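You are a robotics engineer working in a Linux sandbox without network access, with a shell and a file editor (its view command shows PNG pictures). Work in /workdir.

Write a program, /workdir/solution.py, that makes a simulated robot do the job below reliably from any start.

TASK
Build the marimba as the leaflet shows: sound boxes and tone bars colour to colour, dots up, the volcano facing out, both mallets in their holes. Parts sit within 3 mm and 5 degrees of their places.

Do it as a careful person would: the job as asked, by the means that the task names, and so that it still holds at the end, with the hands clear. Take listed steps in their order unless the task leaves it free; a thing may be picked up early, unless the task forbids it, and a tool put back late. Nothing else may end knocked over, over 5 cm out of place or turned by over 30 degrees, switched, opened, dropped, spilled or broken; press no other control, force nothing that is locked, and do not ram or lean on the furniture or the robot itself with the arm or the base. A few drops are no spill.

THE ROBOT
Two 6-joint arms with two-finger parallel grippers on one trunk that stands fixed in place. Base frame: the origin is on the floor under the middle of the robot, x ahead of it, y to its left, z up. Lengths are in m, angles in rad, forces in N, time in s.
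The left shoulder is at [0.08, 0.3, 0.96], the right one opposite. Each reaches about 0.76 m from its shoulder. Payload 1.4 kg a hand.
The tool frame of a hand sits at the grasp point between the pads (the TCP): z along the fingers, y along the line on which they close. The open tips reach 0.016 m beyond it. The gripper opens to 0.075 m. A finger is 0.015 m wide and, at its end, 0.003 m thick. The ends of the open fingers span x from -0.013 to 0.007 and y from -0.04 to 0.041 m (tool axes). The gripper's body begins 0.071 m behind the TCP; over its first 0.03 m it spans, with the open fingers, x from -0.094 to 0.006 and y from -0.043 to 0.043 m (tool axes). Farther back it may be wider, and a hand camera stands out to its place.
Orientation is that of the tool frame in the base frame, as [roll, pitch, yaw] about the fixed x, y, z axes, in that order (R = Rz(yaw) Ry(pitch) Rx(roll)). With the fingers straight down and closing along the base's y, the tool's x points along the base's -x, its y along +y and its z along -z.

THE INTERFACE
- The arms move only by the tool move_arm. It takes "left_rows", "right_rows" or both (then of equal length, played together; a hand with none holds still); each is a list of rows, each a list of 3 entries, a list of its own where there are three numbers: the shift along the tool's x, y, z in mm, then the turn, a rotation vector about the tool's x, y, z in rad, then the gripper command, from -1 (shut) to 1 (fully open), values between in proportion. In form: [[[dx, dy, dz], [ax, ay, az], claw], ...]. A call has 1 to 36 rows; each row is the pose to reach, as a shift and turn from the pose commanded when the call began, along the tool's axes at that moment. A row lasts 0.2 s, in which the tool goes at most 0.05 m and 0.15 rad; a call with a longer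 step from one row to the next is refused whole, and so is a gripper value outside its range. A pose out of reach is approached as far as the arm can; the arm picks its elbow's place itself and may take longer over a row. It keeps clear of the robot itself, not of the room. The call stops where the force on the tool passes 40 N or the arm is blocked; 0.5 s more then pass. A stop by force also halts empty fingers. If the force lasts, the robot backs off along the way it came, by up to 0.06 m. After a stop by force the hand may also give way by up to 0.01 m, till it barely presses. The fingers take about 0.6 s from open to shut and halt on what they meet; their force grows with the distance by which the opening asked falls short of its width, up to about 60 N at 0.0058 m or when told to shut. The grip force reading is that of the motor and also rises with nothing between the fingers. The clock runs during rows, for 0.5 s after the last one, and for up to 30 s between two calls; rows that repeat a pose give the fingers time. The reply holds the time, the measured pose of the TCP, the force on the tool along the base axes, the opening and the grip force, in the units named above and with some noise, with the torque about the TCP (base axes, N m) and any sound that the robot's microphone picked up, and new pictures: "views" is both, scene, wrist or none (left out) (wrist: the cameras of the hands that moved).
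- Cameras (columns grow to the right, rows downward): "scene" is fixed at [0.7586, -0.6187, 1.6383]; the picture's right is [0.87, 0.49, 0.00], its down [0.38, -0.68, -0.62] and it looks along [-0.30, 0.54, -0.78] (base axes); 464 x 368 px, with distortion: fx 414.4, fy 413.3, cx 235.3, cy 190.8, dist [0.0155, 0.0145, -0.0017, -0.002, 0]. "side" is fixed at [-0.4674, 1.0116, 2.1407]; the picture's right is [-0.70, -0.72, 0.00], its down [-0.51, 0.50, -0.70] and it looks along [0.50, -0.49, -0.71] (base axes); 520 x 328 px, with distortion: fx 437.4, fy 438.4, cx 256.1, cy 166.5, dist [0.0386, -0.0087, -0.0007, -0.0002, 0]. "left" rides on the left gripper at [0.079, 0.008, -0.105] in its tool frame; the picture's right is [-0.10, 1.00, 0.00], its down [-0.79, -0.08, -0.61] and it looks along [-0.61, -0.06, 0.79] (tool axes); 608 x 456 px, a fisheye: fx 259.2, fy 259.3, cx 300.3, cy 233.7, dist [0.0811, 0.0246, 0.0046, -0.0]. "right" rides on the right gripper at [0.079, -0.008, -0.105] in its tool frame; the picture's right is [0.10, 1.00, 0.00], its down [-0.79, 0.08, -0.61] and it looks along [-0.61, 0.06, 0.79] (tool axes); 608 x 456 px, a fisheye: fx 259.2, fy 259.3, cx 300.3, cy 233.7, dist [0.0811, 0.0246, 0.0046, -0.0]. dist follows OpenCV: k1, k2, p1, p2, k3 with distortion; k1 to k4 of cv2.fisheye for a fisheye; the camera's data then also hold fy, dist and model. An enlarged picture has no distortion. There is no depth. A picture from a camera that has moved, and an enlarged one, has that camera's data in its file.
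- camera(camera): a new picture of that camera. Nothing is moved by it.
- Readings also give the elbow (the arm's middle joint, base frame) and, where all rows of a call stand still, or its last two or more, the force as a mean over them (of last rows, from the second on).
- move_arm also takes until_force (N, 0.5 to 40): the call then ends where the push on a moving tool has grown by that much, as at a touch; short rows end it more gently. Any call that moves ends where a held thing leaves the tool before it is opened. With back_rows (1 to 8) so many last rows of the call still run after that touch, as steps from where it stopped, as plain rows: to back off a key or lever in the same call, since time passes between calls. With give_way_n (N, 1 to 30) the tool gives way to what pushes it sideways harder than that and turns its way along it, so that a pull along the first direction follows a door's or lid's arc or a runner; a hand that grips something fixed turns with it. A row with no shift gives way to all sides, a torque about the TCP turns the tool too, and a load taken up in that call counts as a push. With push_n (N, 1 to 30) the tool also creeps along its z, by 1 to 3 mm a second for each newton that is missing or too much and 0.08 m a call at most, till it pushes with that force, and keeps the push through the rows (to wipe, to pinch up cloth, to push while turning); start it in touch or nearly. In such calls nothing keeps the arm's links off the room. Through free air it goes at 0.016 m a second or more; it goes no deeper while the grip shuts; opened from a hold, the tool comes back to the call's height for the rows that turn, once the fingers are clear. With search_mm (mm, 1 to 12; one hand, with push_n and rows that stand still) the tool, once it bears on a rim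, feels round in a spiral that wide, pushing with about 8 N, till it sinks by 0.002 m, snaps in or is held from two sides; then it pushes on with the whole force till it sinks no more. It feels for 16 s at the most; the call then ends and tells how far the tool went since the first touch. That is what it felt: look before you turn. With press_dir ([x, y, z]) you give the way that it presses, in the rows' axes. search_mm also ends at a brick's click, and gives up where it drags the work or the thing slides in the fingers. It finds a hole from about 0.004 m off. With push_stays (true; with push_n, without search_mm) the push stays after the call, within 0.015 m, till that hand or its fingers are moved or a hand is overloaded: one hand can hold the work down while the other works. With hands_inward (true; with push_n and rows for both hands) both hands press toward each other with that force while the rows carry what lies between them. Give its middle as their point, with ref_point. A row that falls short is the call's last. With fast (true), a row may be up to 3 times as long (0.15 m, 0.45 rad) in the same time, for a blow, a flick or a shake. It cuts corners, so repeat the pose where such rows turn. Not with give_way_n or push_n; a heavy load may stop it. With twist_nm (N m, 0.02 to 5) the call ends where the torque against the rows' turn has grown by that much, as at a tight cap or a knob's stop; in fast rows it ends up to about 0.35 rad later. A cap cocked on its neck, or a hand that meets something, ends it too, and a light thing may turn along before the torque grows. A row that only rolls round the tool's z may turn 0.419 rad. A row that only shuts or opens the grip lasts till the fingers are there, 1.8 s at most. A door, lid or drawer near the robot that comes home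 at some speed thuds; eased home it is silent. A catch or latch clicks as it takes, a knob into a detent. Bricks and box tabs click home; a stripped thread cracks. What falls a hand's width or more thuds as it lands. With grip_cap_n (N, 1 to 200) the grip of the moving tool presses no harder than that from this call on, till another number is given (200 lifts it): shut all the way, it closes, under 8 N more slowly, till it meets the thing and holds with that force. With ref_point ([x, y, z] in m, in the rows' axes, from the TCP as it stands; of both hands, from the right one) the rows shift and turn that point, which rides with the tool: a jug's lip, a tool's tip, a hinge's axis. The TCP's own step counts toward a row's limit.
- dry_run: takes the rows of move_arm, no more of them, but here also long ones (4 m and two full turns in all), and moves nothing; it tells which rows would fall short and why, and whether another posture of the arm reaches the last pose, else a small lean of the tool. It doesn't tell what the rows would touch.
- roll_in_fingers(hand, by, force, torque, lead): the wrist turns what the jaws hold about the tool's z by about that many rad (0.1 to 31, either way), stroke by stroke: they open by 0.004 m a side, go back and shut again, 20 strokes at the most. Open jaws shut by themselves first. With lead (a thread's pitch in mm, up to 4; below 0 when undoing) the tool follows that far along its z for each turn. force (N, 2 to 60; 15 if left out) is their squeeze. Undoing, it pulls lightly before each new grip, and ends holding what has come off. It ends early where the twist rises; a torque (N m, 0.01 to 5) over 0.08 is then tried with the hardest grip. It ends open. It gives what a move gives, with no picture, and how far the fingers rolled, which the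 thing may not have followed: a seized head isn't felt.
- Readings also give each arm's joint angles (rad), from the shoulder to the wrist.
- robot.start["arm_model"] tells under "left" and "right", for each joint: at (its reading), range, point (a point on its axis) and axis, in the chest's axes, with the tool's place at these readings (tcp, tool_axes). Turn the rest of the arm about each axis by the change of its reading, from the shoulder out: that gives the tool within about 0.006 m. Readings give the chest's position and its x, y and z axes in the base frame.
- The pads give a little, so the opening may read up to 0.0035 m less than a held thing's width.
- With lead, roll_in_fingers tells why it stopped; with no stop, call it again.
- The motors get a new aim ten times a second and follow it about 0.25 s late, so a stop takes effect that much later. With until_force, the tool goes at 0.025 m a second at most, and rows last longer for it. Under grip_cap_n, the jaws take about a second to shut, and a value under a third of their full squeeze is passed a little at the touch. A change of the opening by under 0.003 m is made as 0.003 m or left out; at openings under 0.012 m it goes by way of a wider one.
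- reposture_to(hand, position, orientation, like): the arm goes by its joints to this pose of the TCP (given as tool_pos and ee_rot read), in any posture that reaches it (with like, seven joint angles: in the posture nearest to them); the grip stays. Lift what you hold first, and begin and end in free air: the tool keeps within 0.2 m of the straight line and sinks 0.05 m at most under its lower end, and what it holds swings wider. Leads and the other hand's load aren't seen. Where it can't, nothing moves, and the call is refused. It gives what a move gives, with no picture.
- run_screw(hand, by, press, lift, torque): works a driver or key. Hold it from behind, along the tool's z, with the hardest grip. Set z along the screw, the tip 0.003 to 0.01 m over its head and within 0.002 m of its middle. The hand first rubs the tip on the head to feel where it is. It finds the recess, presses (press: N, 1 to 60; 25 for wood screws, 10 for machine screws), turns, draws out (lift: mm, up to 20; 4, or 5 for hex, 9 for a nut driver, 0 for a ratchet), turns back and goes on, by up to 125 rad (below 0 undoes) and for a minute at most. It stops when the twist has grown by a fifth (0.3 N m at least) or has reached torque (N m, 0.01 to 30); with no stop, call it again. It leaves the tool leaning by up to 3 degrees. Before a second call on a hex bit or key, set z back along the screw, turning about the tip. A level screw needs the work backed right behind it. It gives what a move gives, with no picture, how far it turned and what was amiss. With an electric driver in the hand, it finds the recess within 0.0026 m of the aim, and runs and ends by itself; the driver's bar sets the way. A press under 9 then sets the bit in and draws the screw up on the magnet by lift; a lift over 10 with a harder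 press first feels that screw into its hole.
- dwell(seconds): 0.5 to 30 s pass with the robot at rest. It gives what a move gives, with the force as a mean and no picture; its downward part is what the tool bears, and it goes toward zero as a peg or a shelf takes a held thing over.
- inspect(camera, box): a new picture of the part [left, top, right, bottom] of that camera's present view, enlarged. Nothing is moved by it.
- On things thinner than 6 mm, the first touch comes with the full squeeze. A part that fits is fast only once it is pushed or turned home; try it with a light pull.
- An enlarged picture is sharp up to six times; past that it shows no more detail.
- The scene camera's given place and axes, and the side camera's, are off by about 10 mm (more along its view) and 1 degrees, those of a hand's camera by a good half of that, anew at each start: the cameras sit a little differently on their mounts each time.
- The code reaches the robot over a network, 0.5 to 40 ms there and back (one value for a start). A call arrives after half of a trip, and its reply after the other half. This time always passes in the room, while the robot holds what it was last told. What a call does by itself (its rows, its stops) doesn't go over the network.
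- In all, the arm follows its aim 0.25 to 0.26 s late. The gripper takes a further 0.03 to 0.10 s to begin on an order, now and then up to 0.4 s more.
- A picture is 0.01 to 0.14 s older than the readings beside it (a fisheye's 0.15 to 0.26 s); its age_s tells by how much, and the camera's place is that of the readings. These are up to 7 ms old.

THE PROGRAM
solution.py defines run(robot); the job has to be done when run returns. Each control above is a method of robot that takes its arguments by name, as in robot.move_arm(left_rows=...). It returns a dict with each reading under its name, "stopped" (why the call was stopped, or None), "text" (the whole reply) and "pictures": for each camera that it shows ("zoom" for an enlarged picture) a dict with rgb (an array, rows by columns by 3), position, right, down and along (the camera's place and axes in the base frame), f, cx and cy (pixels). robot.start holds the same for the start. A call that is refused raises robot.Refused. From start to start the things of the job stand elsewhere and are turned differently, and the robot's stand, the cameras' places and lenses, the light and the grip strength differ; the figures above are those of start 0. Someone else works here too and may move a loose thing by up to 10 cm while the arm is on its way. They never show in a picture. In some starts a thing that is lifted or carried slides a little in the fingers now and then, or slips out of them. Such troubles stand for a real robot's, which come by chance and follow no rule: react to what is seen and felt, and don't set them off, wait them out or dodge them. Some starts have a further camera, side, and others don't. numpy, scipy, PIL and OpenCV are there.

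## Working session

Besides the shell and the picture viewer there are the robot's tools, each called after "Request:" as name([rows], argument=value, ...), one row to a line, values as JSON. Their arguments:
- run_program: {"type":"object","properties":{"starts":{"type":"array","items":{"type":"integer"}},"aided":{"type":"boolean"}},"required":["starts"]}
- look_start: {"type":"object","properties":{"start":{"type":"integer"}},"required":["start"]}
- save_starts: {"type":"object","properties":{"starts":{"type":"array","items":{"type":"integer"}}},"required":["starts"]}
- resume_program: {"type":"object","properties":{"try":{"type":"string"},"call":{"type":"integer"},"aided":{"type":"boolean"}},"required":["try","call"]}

Start 0 reads:
t: 0.0
left_tool_pos: [0.3082, 0.2959, 1.025]
left_ee_rot: [-3.122, 0.017, 3.123]
left_force: [-1.2, -0.3, -1.4]
left_moment: [-0.02, -0.02, 0.0]
left_width: 0.0752
left_grip_force: 0.1
left_joint angles: [0.007, 0.073, 0.0, 1.567, 1.484, 1.552, -0.012]
left_elbow: [0.099, 0.3, 1.2231]
right_tool_pos: [0.2563, -0.1052, 1.0278]
right_ee_rot: [-3.134, 0.023, -3.131]
right_force: [-1.4, -0.8, -0.7]
right_moment: [-0.01, -0.04, 0.0]
right_width: 0.0752
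right_grip_force: 0.1
right_joint angles: [0.693, 0.148, 0.0, 1.47, 1.51, 1.59, 0.682]
right_elbow: [0.1048, -0.2619, 1.221]
chest position: [0.0001, -0.0, 0.9599]
chest axes: [[1.0, -0.0004, 0.0], [0.0004, 1.0, 0.0], [0.0, 0.0, 1.0]]
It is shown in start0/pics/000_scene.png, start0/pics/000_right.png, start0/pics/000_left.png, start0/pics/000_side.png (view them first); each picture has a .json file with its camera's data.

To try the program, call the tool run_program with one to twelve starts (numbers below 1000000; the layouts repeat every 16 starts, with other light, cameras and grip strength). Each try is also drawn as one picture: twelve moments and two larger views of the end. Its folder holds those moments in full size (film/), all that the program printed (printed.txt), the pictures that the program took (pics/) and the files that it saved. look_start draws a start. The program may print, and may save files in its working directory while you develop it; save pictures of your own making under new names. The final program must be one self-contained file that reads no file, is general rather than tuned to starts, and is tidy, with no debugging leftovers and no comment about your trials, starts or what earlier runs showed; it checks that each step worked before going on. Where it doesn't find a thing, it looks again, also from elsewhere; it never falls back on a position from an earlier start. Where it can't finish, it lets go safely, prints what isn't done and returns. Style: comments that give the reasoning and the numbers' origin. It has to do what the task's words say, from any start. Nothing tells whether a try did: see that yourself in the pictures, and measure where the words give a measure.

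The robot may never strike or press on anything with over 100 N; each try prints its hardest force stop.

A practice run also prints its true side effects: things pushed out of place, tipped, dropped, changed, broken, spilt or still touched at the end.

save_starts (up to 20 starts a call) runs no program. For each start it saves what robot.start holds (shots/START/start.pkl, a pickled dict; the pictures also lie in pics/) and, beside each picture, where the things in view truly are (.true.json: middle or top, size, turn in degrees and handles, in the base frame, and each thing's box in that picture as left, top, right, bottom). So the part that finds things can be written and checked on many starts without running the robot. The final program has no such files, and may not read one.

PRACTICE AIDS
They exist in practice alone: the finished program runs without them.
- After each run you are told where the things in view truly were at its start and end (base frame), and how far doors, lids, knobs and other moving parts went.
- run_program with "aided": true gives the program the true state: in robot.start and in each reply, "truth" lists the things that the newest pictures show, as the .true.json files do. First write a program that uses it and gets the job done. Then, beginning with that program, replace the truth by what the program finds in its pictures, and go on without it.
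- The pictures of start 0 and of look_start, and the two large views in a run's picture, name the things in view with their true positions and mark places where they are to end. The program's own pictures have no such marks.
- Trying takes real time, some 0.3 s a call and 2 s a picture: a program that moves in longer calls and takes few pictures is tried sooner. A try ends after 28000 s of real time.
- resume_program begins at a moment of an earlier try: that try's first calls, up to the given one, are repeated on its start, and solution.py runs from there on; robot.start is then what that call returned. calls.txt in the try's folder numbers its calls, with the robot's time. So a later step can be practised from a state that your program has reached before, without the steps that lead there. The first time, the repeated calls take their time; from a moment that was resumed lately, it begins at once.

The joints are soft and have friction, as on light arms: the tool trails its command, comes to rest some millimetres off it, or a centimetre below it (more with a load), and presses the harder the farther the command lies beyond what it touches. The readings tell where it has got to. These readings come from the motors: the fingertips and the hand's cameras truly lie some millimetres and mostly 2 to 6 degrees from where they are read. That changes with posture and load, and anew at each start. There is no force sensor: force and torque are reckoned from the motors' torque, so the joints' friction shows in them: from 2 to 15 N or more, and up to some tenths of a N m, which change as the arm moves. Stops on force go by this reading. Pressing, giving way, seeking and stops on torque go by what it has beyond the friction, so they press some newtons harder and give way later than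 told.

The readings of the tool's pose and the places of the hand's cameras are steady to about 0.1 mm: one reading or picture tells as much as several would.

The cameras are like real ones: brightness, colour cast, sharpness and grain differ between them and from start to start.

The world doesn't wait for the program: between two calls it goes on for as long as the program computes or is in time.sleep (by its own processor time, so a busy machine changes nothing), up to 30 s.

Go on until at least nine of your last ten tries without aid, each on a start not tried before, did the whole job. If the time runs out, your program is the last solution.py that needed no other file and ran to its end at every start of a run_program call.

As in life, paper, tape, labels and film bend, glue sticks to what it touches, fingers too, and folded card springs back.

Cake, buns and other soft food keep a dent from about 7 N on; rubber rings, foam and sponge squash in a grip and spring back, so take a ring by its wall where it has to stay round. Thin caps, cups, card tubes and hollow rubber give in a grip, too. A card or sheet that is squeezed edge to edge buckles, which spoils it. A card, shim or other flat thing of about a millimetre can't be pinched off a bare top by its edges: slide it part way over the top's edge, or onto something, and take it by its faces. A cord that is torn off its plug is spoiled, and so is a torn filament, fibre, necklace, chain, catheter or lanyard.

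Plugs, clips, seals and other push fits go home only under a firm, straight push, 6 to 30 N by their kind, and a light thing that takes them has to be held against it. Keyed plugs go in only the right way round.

```bash
cd /workdir; ls -laR . | head -50; for f in start0/pics/*.json; do echo $f; cat $f; echo; done; nproc; free -g; python3 -c "import cv2, scipy, numpy, sys; print(cv2.__version__, scipy.__version__, numpy.__version__, sys.version)"
```

```text
.:
total 16
drwxr-xr-x  4 agent agent 4096 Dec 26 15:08 .
drwxr-xr-x 22 root  root  4096 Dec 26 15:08 ..
drwxr-xr-x  2 agent agent 4096 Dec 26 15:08 pics
drwxr-xr-x  3 agent agent 4096 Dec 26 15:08 start0

./pics:
total 8
drwxr-xr-x 2 agent agent 4096 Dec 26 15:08 .
drwxr-xr-x 4 agent agent 4096 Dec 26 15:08 ..

./start0:
total 12
drwxr-xr-x 3 agent agent 4096 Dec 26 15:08 .
drwxr-xr-x 4 agent agent 4096 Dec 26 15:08 ..
drwxr-xr-x 2 agent agent 4096 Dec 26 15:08 pics

./start0/pics:
total 1432
drwxr-xr-x 2 agent agent   4096 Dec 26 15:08 .
drwxr-xr-x 3 agent agent   4096 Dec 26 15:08 ..
-rw-r--r-- 1 agent agent    273 Jan  1  1970 000_left.json
-rw-r--r-- 1 agent agent 437855 Jan  1  1970 000_left.png
-rw-r--r-- 1 agent agent    273 Jan  1  1970 000_right.json
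-rw-r--r-- 1 agent agent 433374 Jan  1  1970 000_right.png
-rw-r--r-- 1 agent agent    275 Jan  1  1970 000_scene.json
-rw-r--r-- 1 agent agent 287470 Jan  1  1970 000_scene.png
-rw-r--r-- 1 agent agent    279 Jan  1  1970 000_side.json
-rw-r--r-- 1 agent agent 275968 Jan  1  1970 000_side.png
start0/pics/000_left.json
{"position": [0.2266, 0.3053, 1.1275], "right": [0.1159, 0.9931, -0.0172], "down": [0.7756, -0.0797, 0.6263], "along": [0.6205, -0.0859, -0.7794], "f": 259.2, "cx": 300.3, "cy": 233.7, "fy": 259.3, "dist": [0.0811, 0.0246, 0.0046, -0.0], "model": "fisheye", "age_s": 0.221}
start0/pics/000_right.json
{"position": [0.1743, -0.1122, 1.1312], "right": [-0.1082, 0.9941, -0.0101], "down": [0.7728, 0.0906, 0.6282], "along": [0.6254, 0.0602, -0.7781], "f": 259.2, "cx": 300.3, "cy": 233.7, "fy": 259.3, "dist": [0.0811, 0.0246, 0.0046, -0.0], "model": "fisheye", "age_s": 0.196}
start0/pics/000_scene.json
{"position": [0.7586, -0.6187, 1.6383], "right": [0.874, 0.4859, 0.0], "down": [0.3804, -0.6842, -0.6222], "along": [-0.3023, 0.5438, -0.7828], "f": 414.4, "cx": 235.3, "cy": 190.8, "fy": 413.3, "dist": [0.0155, 0.0145, -0.0017, -0.002, 0], "model": "radial", "age_s": 0.095}
start0/pics/000_side.json
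{"position": [-0.4674, 1.0116, 2.1407], "right": [-0.6962, -0.7179, 0.0], "down": [-0.5111, 0.4957, -0.7022], "along": [0.5041, -0.4889, -0.712], "f": 437.4, "cx": 256.1, "cy": 166.5, "fy": 438.4, "dist": [0.0386, -0.0087, -0.0007, -0.0002, 0], "model": "radial", "age_s": 0.059}
2
               total        used        free      shared  buff/cache   available
Mem:               3           0           3           0           0           3
Swap:              0           0           0
4.12.0 1.16.1 2.3.5 3.13.15 (main, Aug  5 2026, 12:25:43) [GCC 15.3.0]
```

View /workdir/start0/pics/000_scene.png

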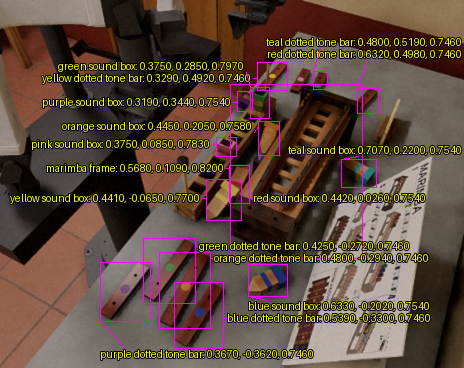

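View /workdir/start0/pics/000_right.png

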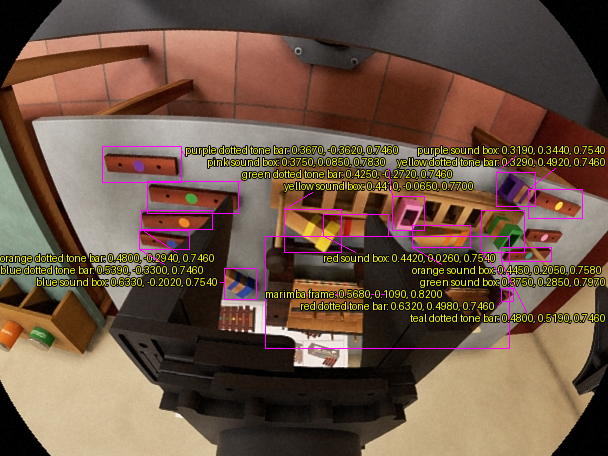

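View /workdir/start0/pics/000_left.png

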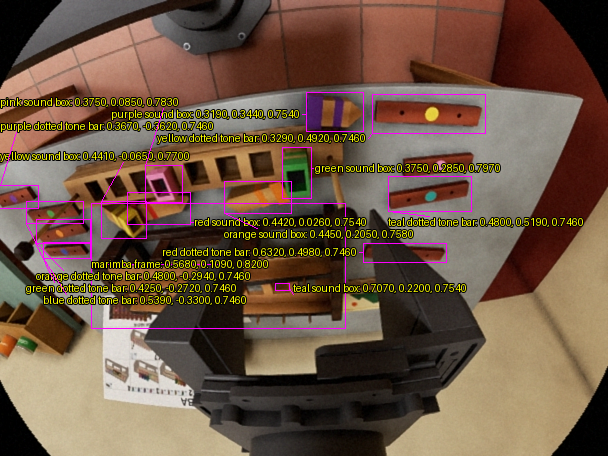

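View /workdir/start0/pics/000_side.png

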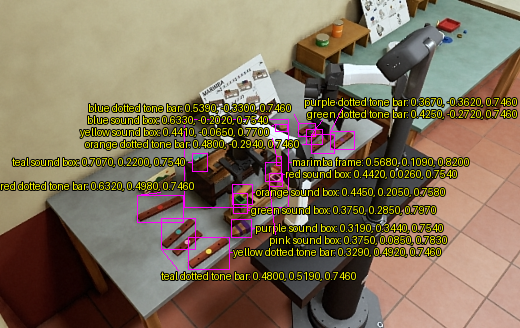

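Request:
save_starts(starts=[0,1,2,3,4,5,6,7,8,9,10,11,12,13,14,15])

```text
shots/0: start.pkl, pics/000_scene.true.json, pics/000_right.true.json, pics/000_left.true.json, pics/000_side.true.json
shots/1: start.pkl, pics/000_scene.true.json, pics/000_right.true.json, pics/000_left.true.json, pics/000_side.true.json
shots/2: start.pkl, pics/000_scene.true.json, pics/000_right.true.json, pics/000_left.true.json, pics/000_side.true.json
shots/3: start.pkl, pics/000_scene.true.json, pics/000_right.true.json, pics/000_left.true.json, pics/000_side.true.json
shots/4: start.pkl, pics/000_scene.true.json, pics/000_right.true.json, pics/000_left.true.json, pics/000_side.true.json
shots/5: start.pkl, pics/000_scene.true.json, pics/000_right.true.json, pics/000_left.true.json, pics/000_side.true.json
shots/6: start.pkl, pics/000_scene.true.json, pics/000_right.true.json, pics/000_left.true.json, pics/000_side.true.json
shots/7: start.pkl, pics/000_scene.true.json, pics/000_right.true.json, pics/000_left.true.json, pics/000_side.true.json
shots/8: start.pkl, pics/000_scene.true.json, pics/000_right.true.json, pics/000_left.true.json, pics/000_side.true.json
shots/9: start.pkl, pics/000_scene.true.json, pics/000_right.true.json, pics/000_left.true.json, pics/000_side.true.json
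shots/10: start.pkl, pics/000_scene.true.json, pics/000_right.true.json, pics/000_left.true.json, pics/000_side.true.json
shots/11: start.pkl, pics/000_scene.true.json, pics/000_right.true.json, pics/000_left.true.json, pics/000_side.true.json
shots/12: start.pkl, pics/000_scene.true.json, pics/000_right.true.json, pics/000_left.true.json, pics/000_side.true.json
shots/13: start.pkl, pics/000_scene.true.json, pics/000_right.true.json, pics/000_left.true.json, pics/000_side.true.json
shots/14: start.pkl, pics/000_scene.true.json, pics/000_right.true.json, pics/000_left.true.json, pics/000_side.true.json
shots/15: start.pkl, pics/000_scene.true.json, pics/000_right.true.json, pics/000_left.true.json, pics/000_side.true.json
```

Request:
look_start(start=1)

```text
t: 0.0
left_tool_pos: [0.3093, 0.3013, 1.0236]
left_ee_rot: [3.122, 0.018, 3.121]
left_force: [-0.6, 0.5, 0.0]
left_moment: [0.0, -0.03, 0.03]
left_width: 0.075
left_grip_force: 0.1
left_joint angles: [0.009, 0.077, 0.0, 1.571, 1.478, 1.59, -0.012]
left_elbow: [0.0999, 0.2999, 1.223]
right_tool_pos: [0.3363, -0.2848, 1.0268]
right_ee_rot: [-3.121, 0.016, -3.133]
right_force: [-0.5, 0.1, -0.5]
right_moment: [-0.02, 0.01, 0.0]
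right_width: 0.075
right_grip_force: 0.1
right_joint angles: [0.061, 0.188, 0.0, 1.428, 1.51, 1.593, 0.052]
right_elbow: [0.1291, -0.2961, 1.219]
chest position: [-0.0, 0.0001, 0.9601]
chest axes: [[1.0, -0.0004, 0.0], [0.0004, 1.0, 0.0], [0.0, 0.0, 1.0]]
pictures: runs/002_start1/pics/000_scene.png, runs/002_start1/pics/000_right.png, runs/002_start1/pics/000_left.png, runs/002_start1/pics/000_side.png
```

```bash
cd /workdir; ls -R shots/0 runs; cat shots/0/pics/000_scene.true.json; echo; python3 -c "
import pickle
d=pickle.load(open('shots/0/start.pkl','rb'))
for k,v in d.items():
    if k=='pictures':
        for c,p in v.items(): print(c,{a:(b if a!='rgb' else b.shape) for a,b in p.items()})
    else: print(k,':',v)
"
```

```text
runs:
002_start1

runs/002_start1:
pics

runs/002_start1/pics:
000_left.json
000_left.png
000_right.json
000_right.png
000_scene.json
000_scene.png
000_side.json
000_side.png

shots/0:
pics
start.pkl

shots/0/pics:
000_left.json
000_left.png
000_left.true.json
000_right.json
000_right.png
000_right.true.json
000_scene.json
000_scene.png
000_scene.true.json
000_side.json
000_side.png
000_side.true.json
{"time_s": 0.0, "things": [{"name": "marimba frame", "centre": [0.568, 0.109, 0.82], "size": [0.462, 0.174, 0.161], "yaw": -90.0, "tilt": 0, "foot_top_z": [0.74, 0.901], "box": [230, 84, 362, 258]}, {"name": "red sound box", "centre": [0.442, 0.026, 0.754], "size": [0.03, 0.046, 0.12], "yaw": -82.0, "tilt": 89, "foot_top_z": [0.739, 0.77], "box": [229, 165, 249, 203]}, {"name": "red dotted tone bar", "centre": [0.632, 0.498, 0.746], "size": [0.03, 0.19, 0.013], "yaw": -11.0, "tilt": 0, "foot_top_z": [0.74, 0.753], "box": [357, 88, 378, 113]}, {"name": "orange sound box", "centre": [0.445, 0.205, 0.758], "size": [0.03, 0.046, 0.113], "yaw": -176.0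, "tilt": 89, "foot_top_z": [0.738, 0.778], "box": [258, 121, 279, 155]}, {"name": "orange dotted tone bar", "centre": [0.48, -0.294, 0.746], "size": [0.03, 0.181, 0.013], "yaw": 5.0, "tilt": 0, "foot_top_z": [0.74, 0.753], "box": [159, 252, 210, 328]}, {"name": "yellow sound box", "centre": [0.441, -0.065, 0.77], "size": [0.03, 0.046, 0.106], "yaw": -86.0, "tilt": 62, "foot_top_z": [0.729, 0.811], "box": [206, 179, 241, 220]}, {"name": "yellow dotted tone bar", "centre": [0.329, 0.492, 0.746], "size": [0.03, 0.172, 0.013], "yaw": -3.0, "tilt": 0, "foot_top_z": [0.74, 0.753], "box": [257, 62, 287, 90]}, {"name": "green sound box", "centre": [0.375, 0.285, 0.797], "size": [0.03, 0.046, 0.099], "yaw": -90.0, "tilt": 0, "foot_top_z": [0.748, 0.847], "box": [250, 87, 269, 118]}, {"name": "green dotted tone bar", "centre": [0.425, -0.272, 0.746], "size": [0.03, 0.163, 0.013], "yaw": -1.0, "tilt": 0, "foot_top_z": [0.74, 0.753], "box": [143, 238, 195, 303]}, {"name": "teal sound box", "centre": [0.707, 0.22, 0.754], "size": [0.03, 0.046, 0.092], "yaw": -13.0, "tilt": 89, "foot_top_z": [0.739, 0.77], "box": [341, 159, 376, 187]}, {"name": "teal dotted tone bar", "centre": [0.48, 0.519, 0.746], "size": [0.03, 0.154, 0.013], "yaw": 7.0, "tilt": 0, "foot_top_z": [0.74, 0.753], "box": [313, 71, 327, 89]}, {"name": "blue sound box", "centre": [0.633, -0.202, 0.754], "size": [0.03, 0.046, 0.085], "yaw": 55.0, "tilt": 89, "foot_top_z": [0.739, 0.77], "box": [248, 264, 287, 296]}, {"name": "blue dotted tone bar", "centre": [0.539, -0.33, 0.746], "size": [0.03, 0.145, 0.013], "yaw": 178.0, "tilt": 0, "foot_top_z": [0.74, 0.753], "box": [174, 282, 223, 348]}, {"name": "purple sound box", "centre": [0.319, 0.344, 0.754], "size": [0.03, 0.046, 0.078], "yaw": -98.0, "tilt": 88, "foot_top_z":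 [0.738, 0.771], "box": [237, 91, 252, 111]}, {"name": "purple dotted tone bar", "centre": [0.367, -0.362, 0.746], "size": [0.03, 0.136, 0.013], "yaw": 0.0, "tilt": 0, "foot_top_z": [0.74, 0.753], "box": [100, 262, 150, 321]}, {"name": "pink sound box", "centre": [0.375, 0.085, 0.783], "size": [0.03, 0.046, 0.071], "yaw": -90.0, "tilt": 0, "foot_top_z": [0.748, 0.819], "box": [216, 137, 236, 156]}]}
stopped : None
text : t: 0.0
left_tool_pos: [0.3082, 0.2959, 1.025]
left_ee_rot: [-3.122, 0.017, 3.123]
left_force: [-1.2, -0.3, -1.4]
left_moment: [-0.02, -0.02, 0.0]
left_width: 0.0752
left_grip_force: 0.1
left_joint angles: [0.007, 0.073, 0.0, 1.567, 1.484, 1.552, -0.012]
left_elbow: [0.099, 0.3, 1.2231]
right_tool_pos: [0.2563, -0.1052, 1.0278]
right_ee_rot: [-3.134, 0.023, -3.131]
right_force: [-1.4, -0.8, -0.7]
right_moment: [-0.01, -0.04, 0.0]
right_width: 0.0752
right_grip_force: 0.1
right_joint angles: [0.693, 0.148, 0.0, 1.47, 1.51, 1.59, 0.682]
right_elbow: [0.1048, -0.2619, 1.221]
chest position: [0.0001, -0.0, 0.9599]
chest axes: [[1.0, -0.0004, 0.0], [0.0004, 1.0, 0.0], [0.0, 0.0, 1.0]]
t : 0.0
left_tool_pos : [0.3082, 0.2959, 1.025]
left_ee_rot : [-3.122, 0.017, 3.123]
left_force : [-1.2, -0.3, -1.4]
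left_moment : [-0.02, -0.02, 0.0]
left_width : 0.0752
left_grip_force : 0.1
left_joint angles : [0.007, 0.073, 0.0, 1.567, 1.484, 1.552, -0.012]
left_elbow : [0.099, 0.3, 1.2231]
right_tool_pos : [0.2563, -0.1052, 1.0278]
right_ee_rot : [-3.134, 0.023, -3.131]
right_force : [-1.4, -0.8, -0.7]
right_moment : [-0.01, -0.04, 0.0]
right_width : 0.0752
right_grip_force : 0.1
right_joint angles : [0.693, 0.148, 0.0, 1.47, 1.51, 1.59, 0.682]
right_elbow : [0.1048, -0.2619, 1.221]
chest position : [0.0001, -0.0, 0.9599]
chest axes : [[1.0, -0.0004, 0.0], [0.0004, 1.0, 0.0], [0.0, 0.0, 1.0]]
scene {'position': array([ 0.7586, -0.6187,  1.6383]), 'right': array([0.874 , 0.4859, 0.    ]), 'down': array([ 0.3804, -0.6842, -0.6222]), 'along': array([-0.3023,  0.5438, -0.7828]), 'f': 414.4, 'cx': 235.3, 'cy': 190.8, 'fy': 413.3, 'dist': array([ 0.0155,  0.0145, -0.0017, -0.002 ,  0.    ]), 'model': 'radial', 'age_s': 0.095, 'rgb': (368, 464, 3)}
right {'position': array([ 0.1743, -0.1122,  1.1312]), 'right': array([-0.1082,  0.9941, -0.0101]), 'down': array([0.7728, 0.0906, 0.6282]), 'along': array([ 0.6254,  0.0602, -0.7781]), 'f': 259.2, 'cx': 300.3, 'cy': 233.7, 'fy': 259.3, 'dist': array([ 0.0811,  0.0246,  0.0046, -0.    ]), 'model': 'fisheye', 'age_s': 0.196, 'rgb': (456, 608, 3)}
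left {'position': array([0.2266, 0.3053, 1.1275]), 'right': array([ 0.1159,  0.9931, -0.0172]), 'down': array([ 0.7756, -0.0797,  0.6263]), 'along': array([ 0.6205, -0.0859, -0.7794]), 'f': 259.2, 'cx': 300.3, 'cy': 233.7, 'fy': 259.3, 'dist': array([ 0.0811,  0.0246,  0.0046, -0.    ]), 'model': 'fisheye', 'age_s': 0.221, 'rgb': (456, 608, 3)}
side {'position': array([-0.4674,  1.0116,  2.1407]), 'right': array([-0.6962, -0.7179,  0.    ]), 'down': array([-0.5111,  0.4957, -0.7022]), 'along': array([ 0.5041, -0.4889, -0.712 ]), 'f': 437.4, 'cx': 256.1, 'cy': 166.5, 'fy': 438.4, 'dist': array([ 0.0386, -0.0087, -0.0007, -0.0002,  0.    ]), 'model': 'radial', 'age_s': 0.059, 'rgb': (328, 520, 3)}
arm_model : {'left': {'at': [0.00646, 0.07295, 0.0, 1.56765, 1.4837, 1.55212, -0.01239], 'range': [[-2.58309, 3.01942], [-1.53589, 2.05949], [0.0, 0.0], [0.03491, 3.05433], [-1.53589, 1.53589], [0.03491, 3.10669], [-2.05949, 2.05949]], 'point': [[0.06, 0.3, -0.0409], [0.08, 0.2998, 0.0], [0.08, 0.2998, 0.0], [0.0993, 0.2997, 0.2633], [0.3479, 0.2981, 0.306], [0.3886, 0.2979, 0.2327], [0.3497, 0.2975, 0.1968]], 'axis': [[0.0, 0.0, -1.0], [0.0064, 1.0, 0.0], [0.0, 0.0, 0.0], [0.0064, 1.0, 0.0], [0.0064, 1.0, 0.0], [0.9998, -0.0064, 0.0172], [-0.0171, 0.0187, 0.9997]], 'slides': [False, False, False, False, False, False, False], 'tcp': [0.308, 0.2959, 0.065], 'tool_axes': [[-0.9997, 0.0187, -0.0175], [0.019, 0.9997, -0.0184], [0.0171, -0.0187, -0.9997]]}, 'right': {'at': [0.69272, 0.1487, 0.0, 1.47027, 1.50971, 1.59069, 0.68225], 'range': [[-2.58309, 3.01942], [-1.53589, 2.05949], [0.0, 0.0], [0.03491, 3.05433], [-1.53589, 1.53589], [0.03491, 3.10669], [-2.05949, 2.05949]], 'point': [[0.06, -0.3, -0.0409], [0.0754, -0.2872, 0.0], [0.0754, -0.2872, 0.0], [0.1055, -0.2622, 0.2611], [0.296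, -0.1041, 0.3092], [0.3272, -0.0783, 0.2357], [0.2976, -0.1038, 0.1999]], 'axis': [[0.0, 0.0, 1.0], [-0.6386, 0.7695, 0.0], [0.0, 0.0, 0.0], [-0.6386, 0.7695, 0.0], [-0.6386, 0.7695, 0.0], [-0.7694, -0.6386, -0.0129], [0.0226, -0.007, -0.9997]], 'slides': [False, False, False, False, False, False, False], 'tcp': [0.2565, -0.1051, 0.068], 'tool_axes': [[-0.9997, -0.0104, -0.0225], [-0.0102, 0.9999, -0.0073], [0.0226, -0.007, -0.9997]]}}
```

```bash
cd /workdir; mkdir -p v dev; cat > dev/mont.py <<'E'
import sys, cv2, numpy as np
def mont(files, out, cols=2, scale=1.0):
    ims=[cv2.imread(f) if isinstance(f,str) else f for f in files]
    ims=[cv2.resize(i,None,fx=scale,fy=scale,interpolation=cv2.INTER_CUBIC if scale>1 else cv2.INTER_AREA) for i in ims if i is not None]
    h=max(i.shape[0] for i in ims); w=max(i.shape[1] for i in ims)
    rows=(len(ims)+cols-1)//cols
    M=np.zeros((rows*h,cols*w,3),np.uint8)
    for k,i in enumerate(ims):
        M[(k//cols)*h:(k//cols)*h+i.shape[0],(k%cols)*w:(k%cols)*w+i.shape[1]]=i
    cv2.imwrite(out,M)
if __name__=='__main__':
    mont(sys.argv[4:],sys.argv[1],int(sys.argv[2]),float(sys.argv[3]))
E
python3 dev/mont.py v/a.png 2 1.6 shots/0/pics/000_{scene,side,left,right}.png
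python3 dev/mont.py v/b.png 4 1.0 shots/{0,1,2,3,4,5,6,7,8,9,10,11,12,13,14,15}/pics/000_scene.png
```

```text
(no output)
```

View /workdir/v/a.png

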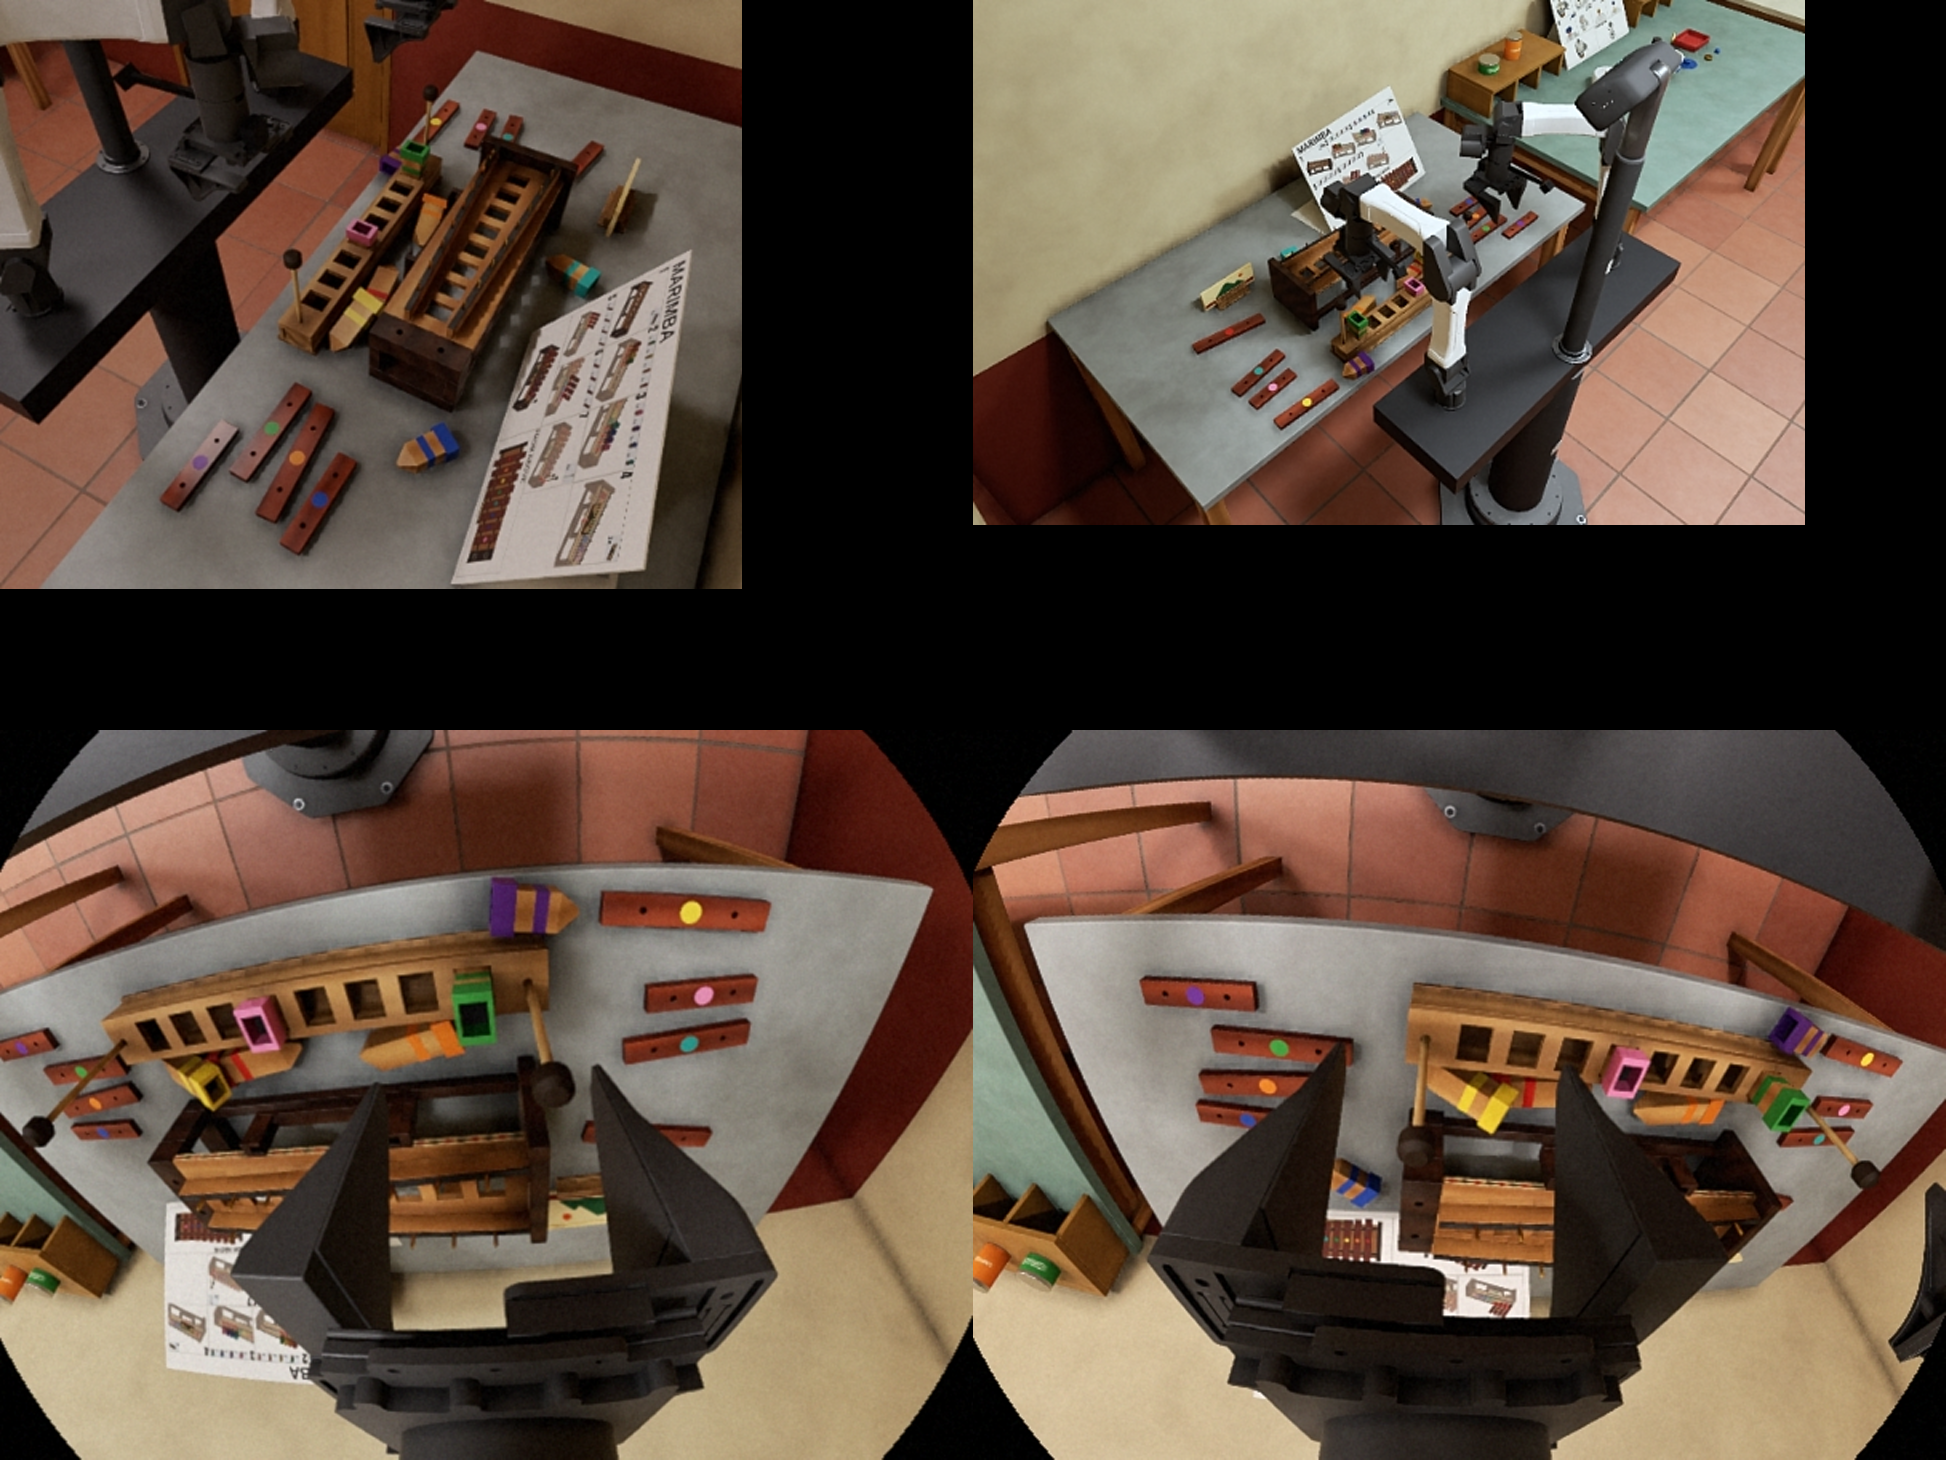

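View /workdir/v/b.png

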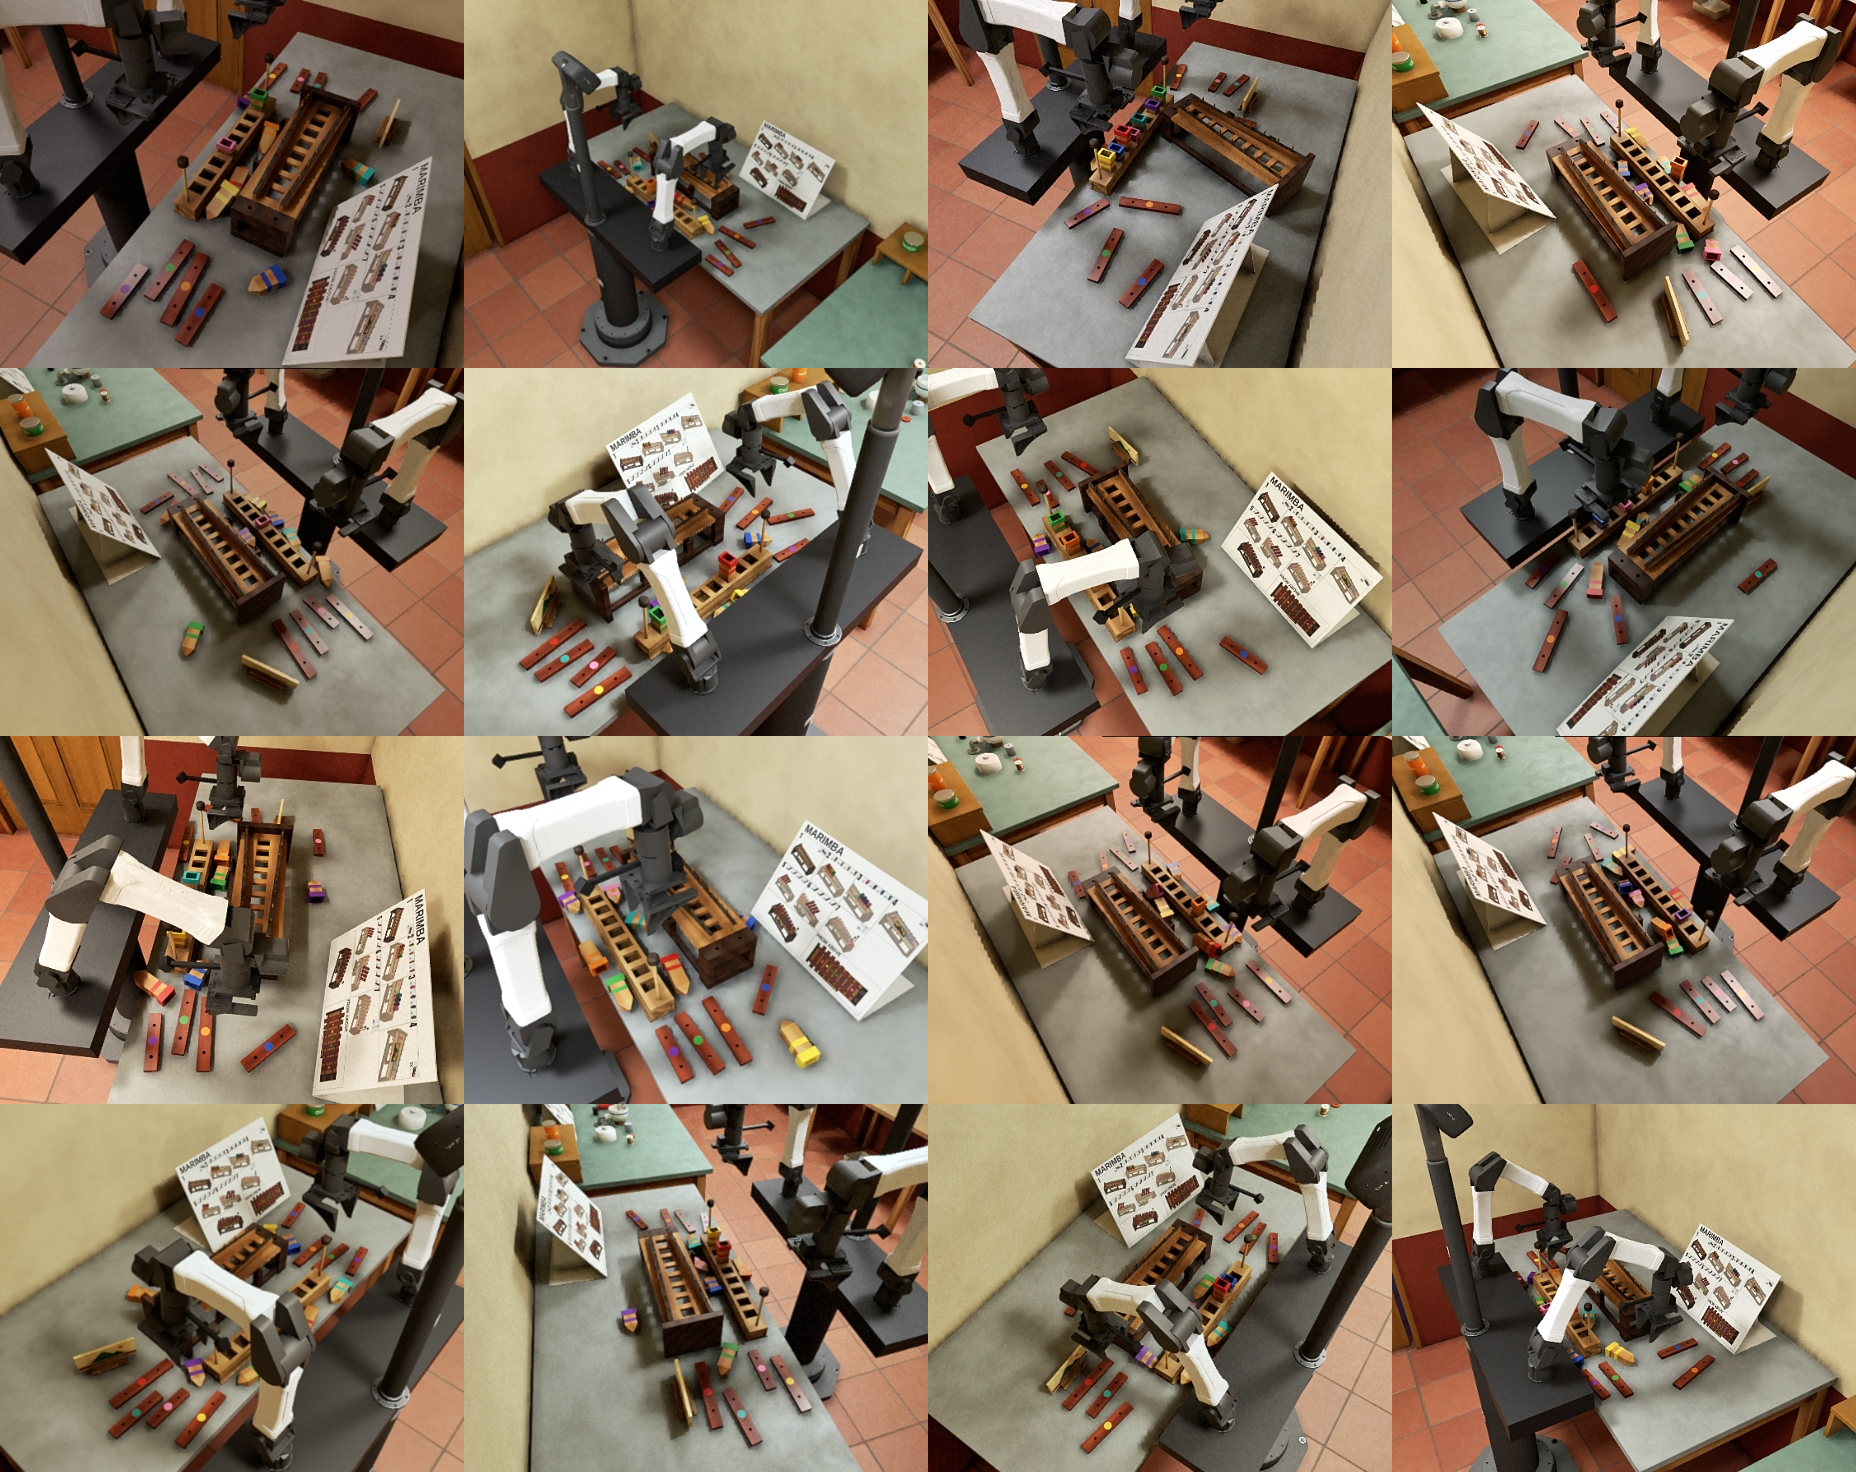

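```bash
cd /workdir; cat > dev/truth.py <<'E'
import json,glob
def truth(s):
    d={}
    for f in glob.glob(f'/workdir/shots/{s}/pics/*.true.json'):
        for t in json.load(open(f))['things']: d[t['name']]=t
    return d
E
python3 - <<'E'
import sys; sys.path.insert(0,'dev')
from truth import truth
for s in range(16):
    d=truth(s)
    print('---',s,len(d))
    for n,t in d.items():
        if 'bar' in n and s>1: continue
        ex={k:v for k,v in t.items() if k not in('name','centre','size','yaw','tilt','foot_top_z','box')}
        print(' ',n.replace(' sound box',' B').ljust(14),t['centre'],t['size'] if s<1 or 'box' not in n else '',t['yaw'],t['tilt'],ex or '')
E
```

```text
--- 0 16
  marimba frame  [0.568, 0.109, 0.82] [0.462, 0.174, 0.161] -90.0 0 
  red B          [0.442, 0.026, 0.754] [0.03, 0.046, 0.12] -82.0 89 
  red dotted tone bar [0.632, 0.498, 0.746] [0.03, 0.19, 0.013] -11.0 0 
  orange B       [0.445, 0.205, 0.758] [0.03, 0.046, 0.113] -176.0 89 
  orange dotted tone bar [0.48, -0.294, 0.746] [0.03, 0.181, 0.013] 5.0 0 
  yellow B       [0.441, -0.065, 0.77] [0.03, 0.046, 0.106] -86.0 62 
  yellow dotted tone bar [0.329, 0.492, 0.746] [0.03, 0.172, 0.013] -3.0 0 
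  green B        [0.375, 0.285, 0.797] [0.03, 0.046, 0.099] -90.0 0 
  green dotted tone bar [0.425, -0.272, 0.746] [0.03, 0.163, 0.013] -1.0 0 
  teal B         [0.707, 0.22, 0.754] [0.03, 0.046, 0.092] -13.0 89 
  teal dotted tone bar [0.48, 0.519, 0.746] [0.03, 0.154, 0.013] 7.0 0 
  blue B         [0.633, -0.202, 0.754] [0.03, 0.046, 0.085] 55.0 89 
  blue dotted tone bar [0.539, -0.33, 0.746] [0.03, 0.145, 0.013] 178.0 0 
  purple B       [0.319, 0.344, 0.754] [0.03, 0.046, 0.078] -98.0 88 
  purple dotted tone bar [0.367, -0.362, 0.746] [0.03, 0.136, 0.013] 0.0 0 
  pink B         [0.375, 0.085, 0.783] [0.03, 0.046, 0.071] -90.0 0 
--- 1 16
  marimba frame  [0.468, -0.041, 0.82] [0.462, 0.174, 0.161] -90.0 0 
  red B          [0.359, -0.105, 0.768]  -67.0 69 
  red dotted tone bar [0.455, 0.32, 0.746] [0.03, 0.19, 0.013] -178.0 0 
  orange B       [0.275, 0.035, 0.804]  -90.0 0 
  orange dotted tone bar [0.394, -0.403, 0.746] [0.03, 0.181, 0.013] 9.0 0 
  yellow B       [0.338, -0.275, 0.754]  74.0 89 
  yellow dotted tone bar [0.254, 0.359, 0.746] [0.03, 0.172, 0.013] 0.0 0 
  green B        [0.211, 0.163, 0.758]  0.0 93 
  green dotted tone bar [0.3, -0.444, 0.746] [0.03, 0.163, 0.013] 170.0 0 
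  teal B         [0.384, 0.301, 0.754]  -121.0 89 
  teal dotted tone bar [0.656, 0.076, 0.746] [0.03, 0.154, 0.013] 156.0 0 
  blue B         [0.633, -0.076, 0.754]  173.0 89 
  blue dotted tone bar [0.532, -0.408, 0.746] [0.03, 0.145, 0.013] -114.0 0 
  purple B       [0.216, -0.044, 0.779]  -116.0 0 
  purple dotted tone bar [0.228, -0.467, 0.746] [0.03, 0.136, 0.013] 4.0 0 
  pink B         [0.345, -0.043, 0.754]  42.0 88 
--- 2 16
  marimba frame  [0.582, 0.01, 0.82] [0.462, 0.174, 0.161] 160.0 0 
  red B          [0.275, -0.115, 0.808]  -90.0 0 
  orange B       [0.214, -0.167, 0.754]  89.0 89 
  yellow B       [0.275, -0.215, 0.801]  -90.0 0 
  green B        [0.275, 0.135, 0.797]  -90.0 0 
  teal B         [0.275, -0.015, 0.794]  -90.0 0 
  blue B         [0.275, -0.165, 0.79]  -90.0 0 
  purple B       [0.275, 0.085, 0.787]  -90.0 0 
  pink B         [0.275, -0.065, 0.783]  -90.0 0 
--- 3 16
  marimba frame  [0.52, 0.101, 0.82] [0.462, 0.174, 0.161] -90.0 0 
  red B          [0.266, 0.24, 0.754]  -94.0 89 
  orange B       [0.269, 0.139, 0.797]  24.0 0 
  yellow B       [0.266, -0.087, 0.758]  -10.0 88 
  green B        [0.391, 0.311, 0.754]  70.0 89 
  teal B         [0.257, 0.065, 0.754]  87.0 89 
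  blue B         [0.388, -0.003, 0.754]  60.0 89 
  purple B       [0.391, 0.133, 0.754]  -96.0 88 
  pink B         [0.344, 0.393, 0.758]  47.0 72 
--- 4 16
  marimba frame  [0.568, 0.059, 0.82] [0.462, 0.174, 0.161] -90.0 0 
  red B          [0.613, -0.23, 0.754]  -154.0 89 
  orange B       [0.308, 0.299, 0.754]  -122.0 89 
  yellow B       [0.311, -0.106, 0.754]  104.0 89 
  green B        [0.795, 0.25, 0.754]  -139.0 89 
  teal B         [0.31, 0.135, 0.754]  -105.0 89 
  blue B         [0.3, 0.013, 0.754]  76.0 89 
  purple B       [0.439, 0.037, 0.754]  -87.0 88 
  pink B         [0.375, 0.035, 0.783]  -90.0 0 
--- 5 16
  marimba frame  [0.487, 0.074, 0.82] [0.462, 0.174, 0.161] -91.0 0 
  red B          [0.275, -0.015, 0.808]  -90.0 0 
  orange B       [0.359, 0.101, 0.773]  -154.0 64 
  yellow B       [0.193, -0.02, 0.768]  83.0 61 
  green B        [0.275, 0.235, 0.797]  -90.0 0 
  teal B         [0.205, 0.058, 0.754]  -96.0 89 
  blue B         [0.333, -0.224, 0.754]  50.0 89 
  purple B       [0.342, 0.154, 0.754]  83.0 88 
  pink B         [0.215, 0.234, 0.754]  -124.0 88 
--- 6 16
  marimba frame  [0.518, -0.041, 0.82] [0.462, 0.174, 0.161] -90.0 0 
  red B          [0.325, -0.115, 0.808]  -90.0 0 
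  orange B       [0.325, 0.035, 0.804]  -90.0 0 
  yellow B       [0.399, -0.189, 0.754]  -96.0 89 
  green B        [0.325, 0.135, 0.797]  -90.0 0 
  teal B         [0.679, -0.107, 0.754]  149.0 89 
  blue B         [0.391, 0.026, 0.754]  -85.0 89 
  purple B       [0.254, 0.137, 0.754]  -101.0 88 
  pink B         [0.325, -0.065, 0.783]  -90.0 0 
--- 7 16
  marimba frame  [0.418, 0.009, 0.82] [0.462, 0.174, 0.161] -90.0 0 
  red B          [0.339, -0.261, 0.754]  -48.0 89 
  orange B       [0.216, 0.071, 0.804]  -90.0 0 
  yellow B       [0.304, -0.096, 0.768]  -76.0 62 
  green B        [0.29, 0.241, 0.754]  -90.0 89 
  teal B         [0.287, -0.014, 0.754]  -59.0 89 
  blue B         [0.216, -0.129, 0.79]  -90.0 0 
  purple B       [0.334, 0.325, 0.754]  -38.0 88 
  pink B         [0.216, -0.029, 0.783]  -90.0 0 
--- 8 16
  marimba frame  [0.468, 0.059, 0.82] [0.462, 0.174, 0.161] -90.0 0 
  red B          [0.222, -0.228, 0.754]  -29.0 89 
  orange B       [0.339, 0.289, 0.754]  -90.0 89 
  yellow B       [0.275, -0.115, 0.801]  -90.0 0 
  green B        [0.346, 0.175, 0.754]  -96.0 89 
  teal B         [0.275, 0.085, 0.794]  -90.0 0 
  blue B         [0.337, -0.177, 0.754]  -109.0 89 
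  purple B       [0.638, 0.15, 0.754]  -81.0 88 
  pink B         [0.275, 0.035, 0.783]  -90.0 0 
--- 9 16
  marimba frame  [0.518, -0.041, 0.82] [0.462, 0.174, 0.161] -90.0 0 
  red B          [0.403, -0.202, 0.754]  82.0 89 
  orange B       [0.245, -0.026, 0.754]  -86.0 89 
  yellow B       [0.539, -0.494, 0.754]  -95.0 89 
  green B        [0.263, -0.182, 0.754]  88.0 89 
  teal B         [0.412, 0.011, 0.754]  135.0 89 
  blue B         [0.642, -0.128, 0.754]  -61.0 89 
  purple B       [0.266, 0.193, 0.754]  100.0 88 
  pink B         [0.386, 0.163, 0.754]  82.0 88 
--- 10 16
  marimba frame  [0.536, 0.009, 0.82] [0.462, 0.174, 0.161] -90.0 0 
  red B          [0.379, 0.189, 0.773]  173.0 74 
  orange B       [0.325, 0.085, 0.804]  -90.0 0 
  yellow B       [0.397, -0.029, 0.754]  77.0 89 
  green B        [0.391, 0.291, 0.754]  -61.0 89 
  teal B         [0.248, 0.049, 0.754]  87.0 89 
  blue B         [0.254, -0.137, 0.754]  -107.0 89 
  purple B       [0.266, 0.218, 0.754]  -91.0 88 
  pink B         [0.389, -0.101, 0.767]  17.0 50 
--- 11 16
  marimba frame  [0.594, 0.041, 0.82] [0.462, 0.174, 0.161] -93.0 0 
  red B          [0.313, 0.112, 0.754]  -91.0 89 
  orange B       [0.448, 0.162, 0.773]  179.0 62 
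  yellow B       [0.347, -0.215, 0.754]  6.0 89 
  green B        [0.446, 0.225, 0.754]  75.0 89 
  teal B         [0.435, -0.165, 0.754]  -75.0 89 
  blue B         [0.447, -0.064, 0.764]  74.0 60 
  purple B       [0.376, 0.185, 0.787]  -90.0 0 
  pink B         [0.441, 0.016, 0.754]  -98.0 88 
--- 12 16
  marimba frame  [0.518, -0.041, 0.82] [0.462, 0.174, 0.161] -90.0 0 
  red B          [0.268, -0.134, 0.754]  106.0 89 
  orange B       [0.681, 0.11, 0.754]  22.0 89 
  yellow B       [0.571, -0.341, 0.754]  -53.0 89 
  green B        [0.27, 0.115, 0.754]  -104.0 89 
  teal B         [0.258, -0.284, 0.754]  -85.0 89 
  blue B         [0.507, -0.363, 0.754]  152.0 89 
  purple B       [0.382, 0.214, 0.754]  -31.0 88 
  pink B         [0.337, -0.075, 0.783]  -93.0 0 
--- 13 16
  marimba frame  [0.618, 0.009, 0.82] [0.462, 0.174, 0.161] -90.0 0 
  red B          [0.425, -0.065, 0.808]  -90.0 0 
  orange B       [0.364, -0.047, 0.758]  7.0 89 
  yellow B       [0.425, -0.165, 0.801]  -90.0 0 
  green B        [0.542, 0.3, 0.754]  -127.0 89 
  teal B         [0.482, -0.235, 0.758]  168.0 88 
  blue B         [0.487, 0.004, 0.754]  90.0 89 
  purple B       [0.776, 0.086, 0.754]  -89.0 88 
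  pink B         [0.499, -0.095, 0.754]  -51.0 88 
--- 14 16
  marimba frame  [0.468, 0.009, 0.82] [0.462, 0.174, 0.161] -90.0 0 
  red B          [0.275, -0.065, 0.808]  -90.0 0 
  orange B       [0.219, 0.182, 0.759]  -4.0 89 
  yellow B       [0.337, 0.076, 0.768]  103.0 62 
  green B        [0.345, -0.085, 0.754]  -91.0 89 
  teal B         [0.214, 0.042, 0.754]  -99.0 89 
  blue B         [0.275, -0.115, 0.79]  -90.0 0 
  purple B       [0.345, 0.232, 0.765]  -11.0 55 
  pink B         [0.339, 0.026, 0.754]  -69.0 88 
--- 15 16
  marimba frame  [0.468, 0.059, 0.82] [0.462, 0.174, 0.161] -90.0 0 
  red B          [0.275, -0.015, 0.808]  -90.0 0 
  orange B       [0.341, 0.289, 0.754]  84.0 89 
  yellow B       [0.353, -0.236, 0.754]  -70.0 89 
  green B        [0.213, 0.134, 0.754]  88.0 89 
  teal B         [0.338, -0.022, 0.754]  66.0 89 
  blue B         [0.202, -0.166, 0.754]  -79.0 89 
  purple B       [0.277, 0.329, 0.754]  139.0 88 
  pink B         [0.216, 0.064, 0.775]  -83.0 0 
```

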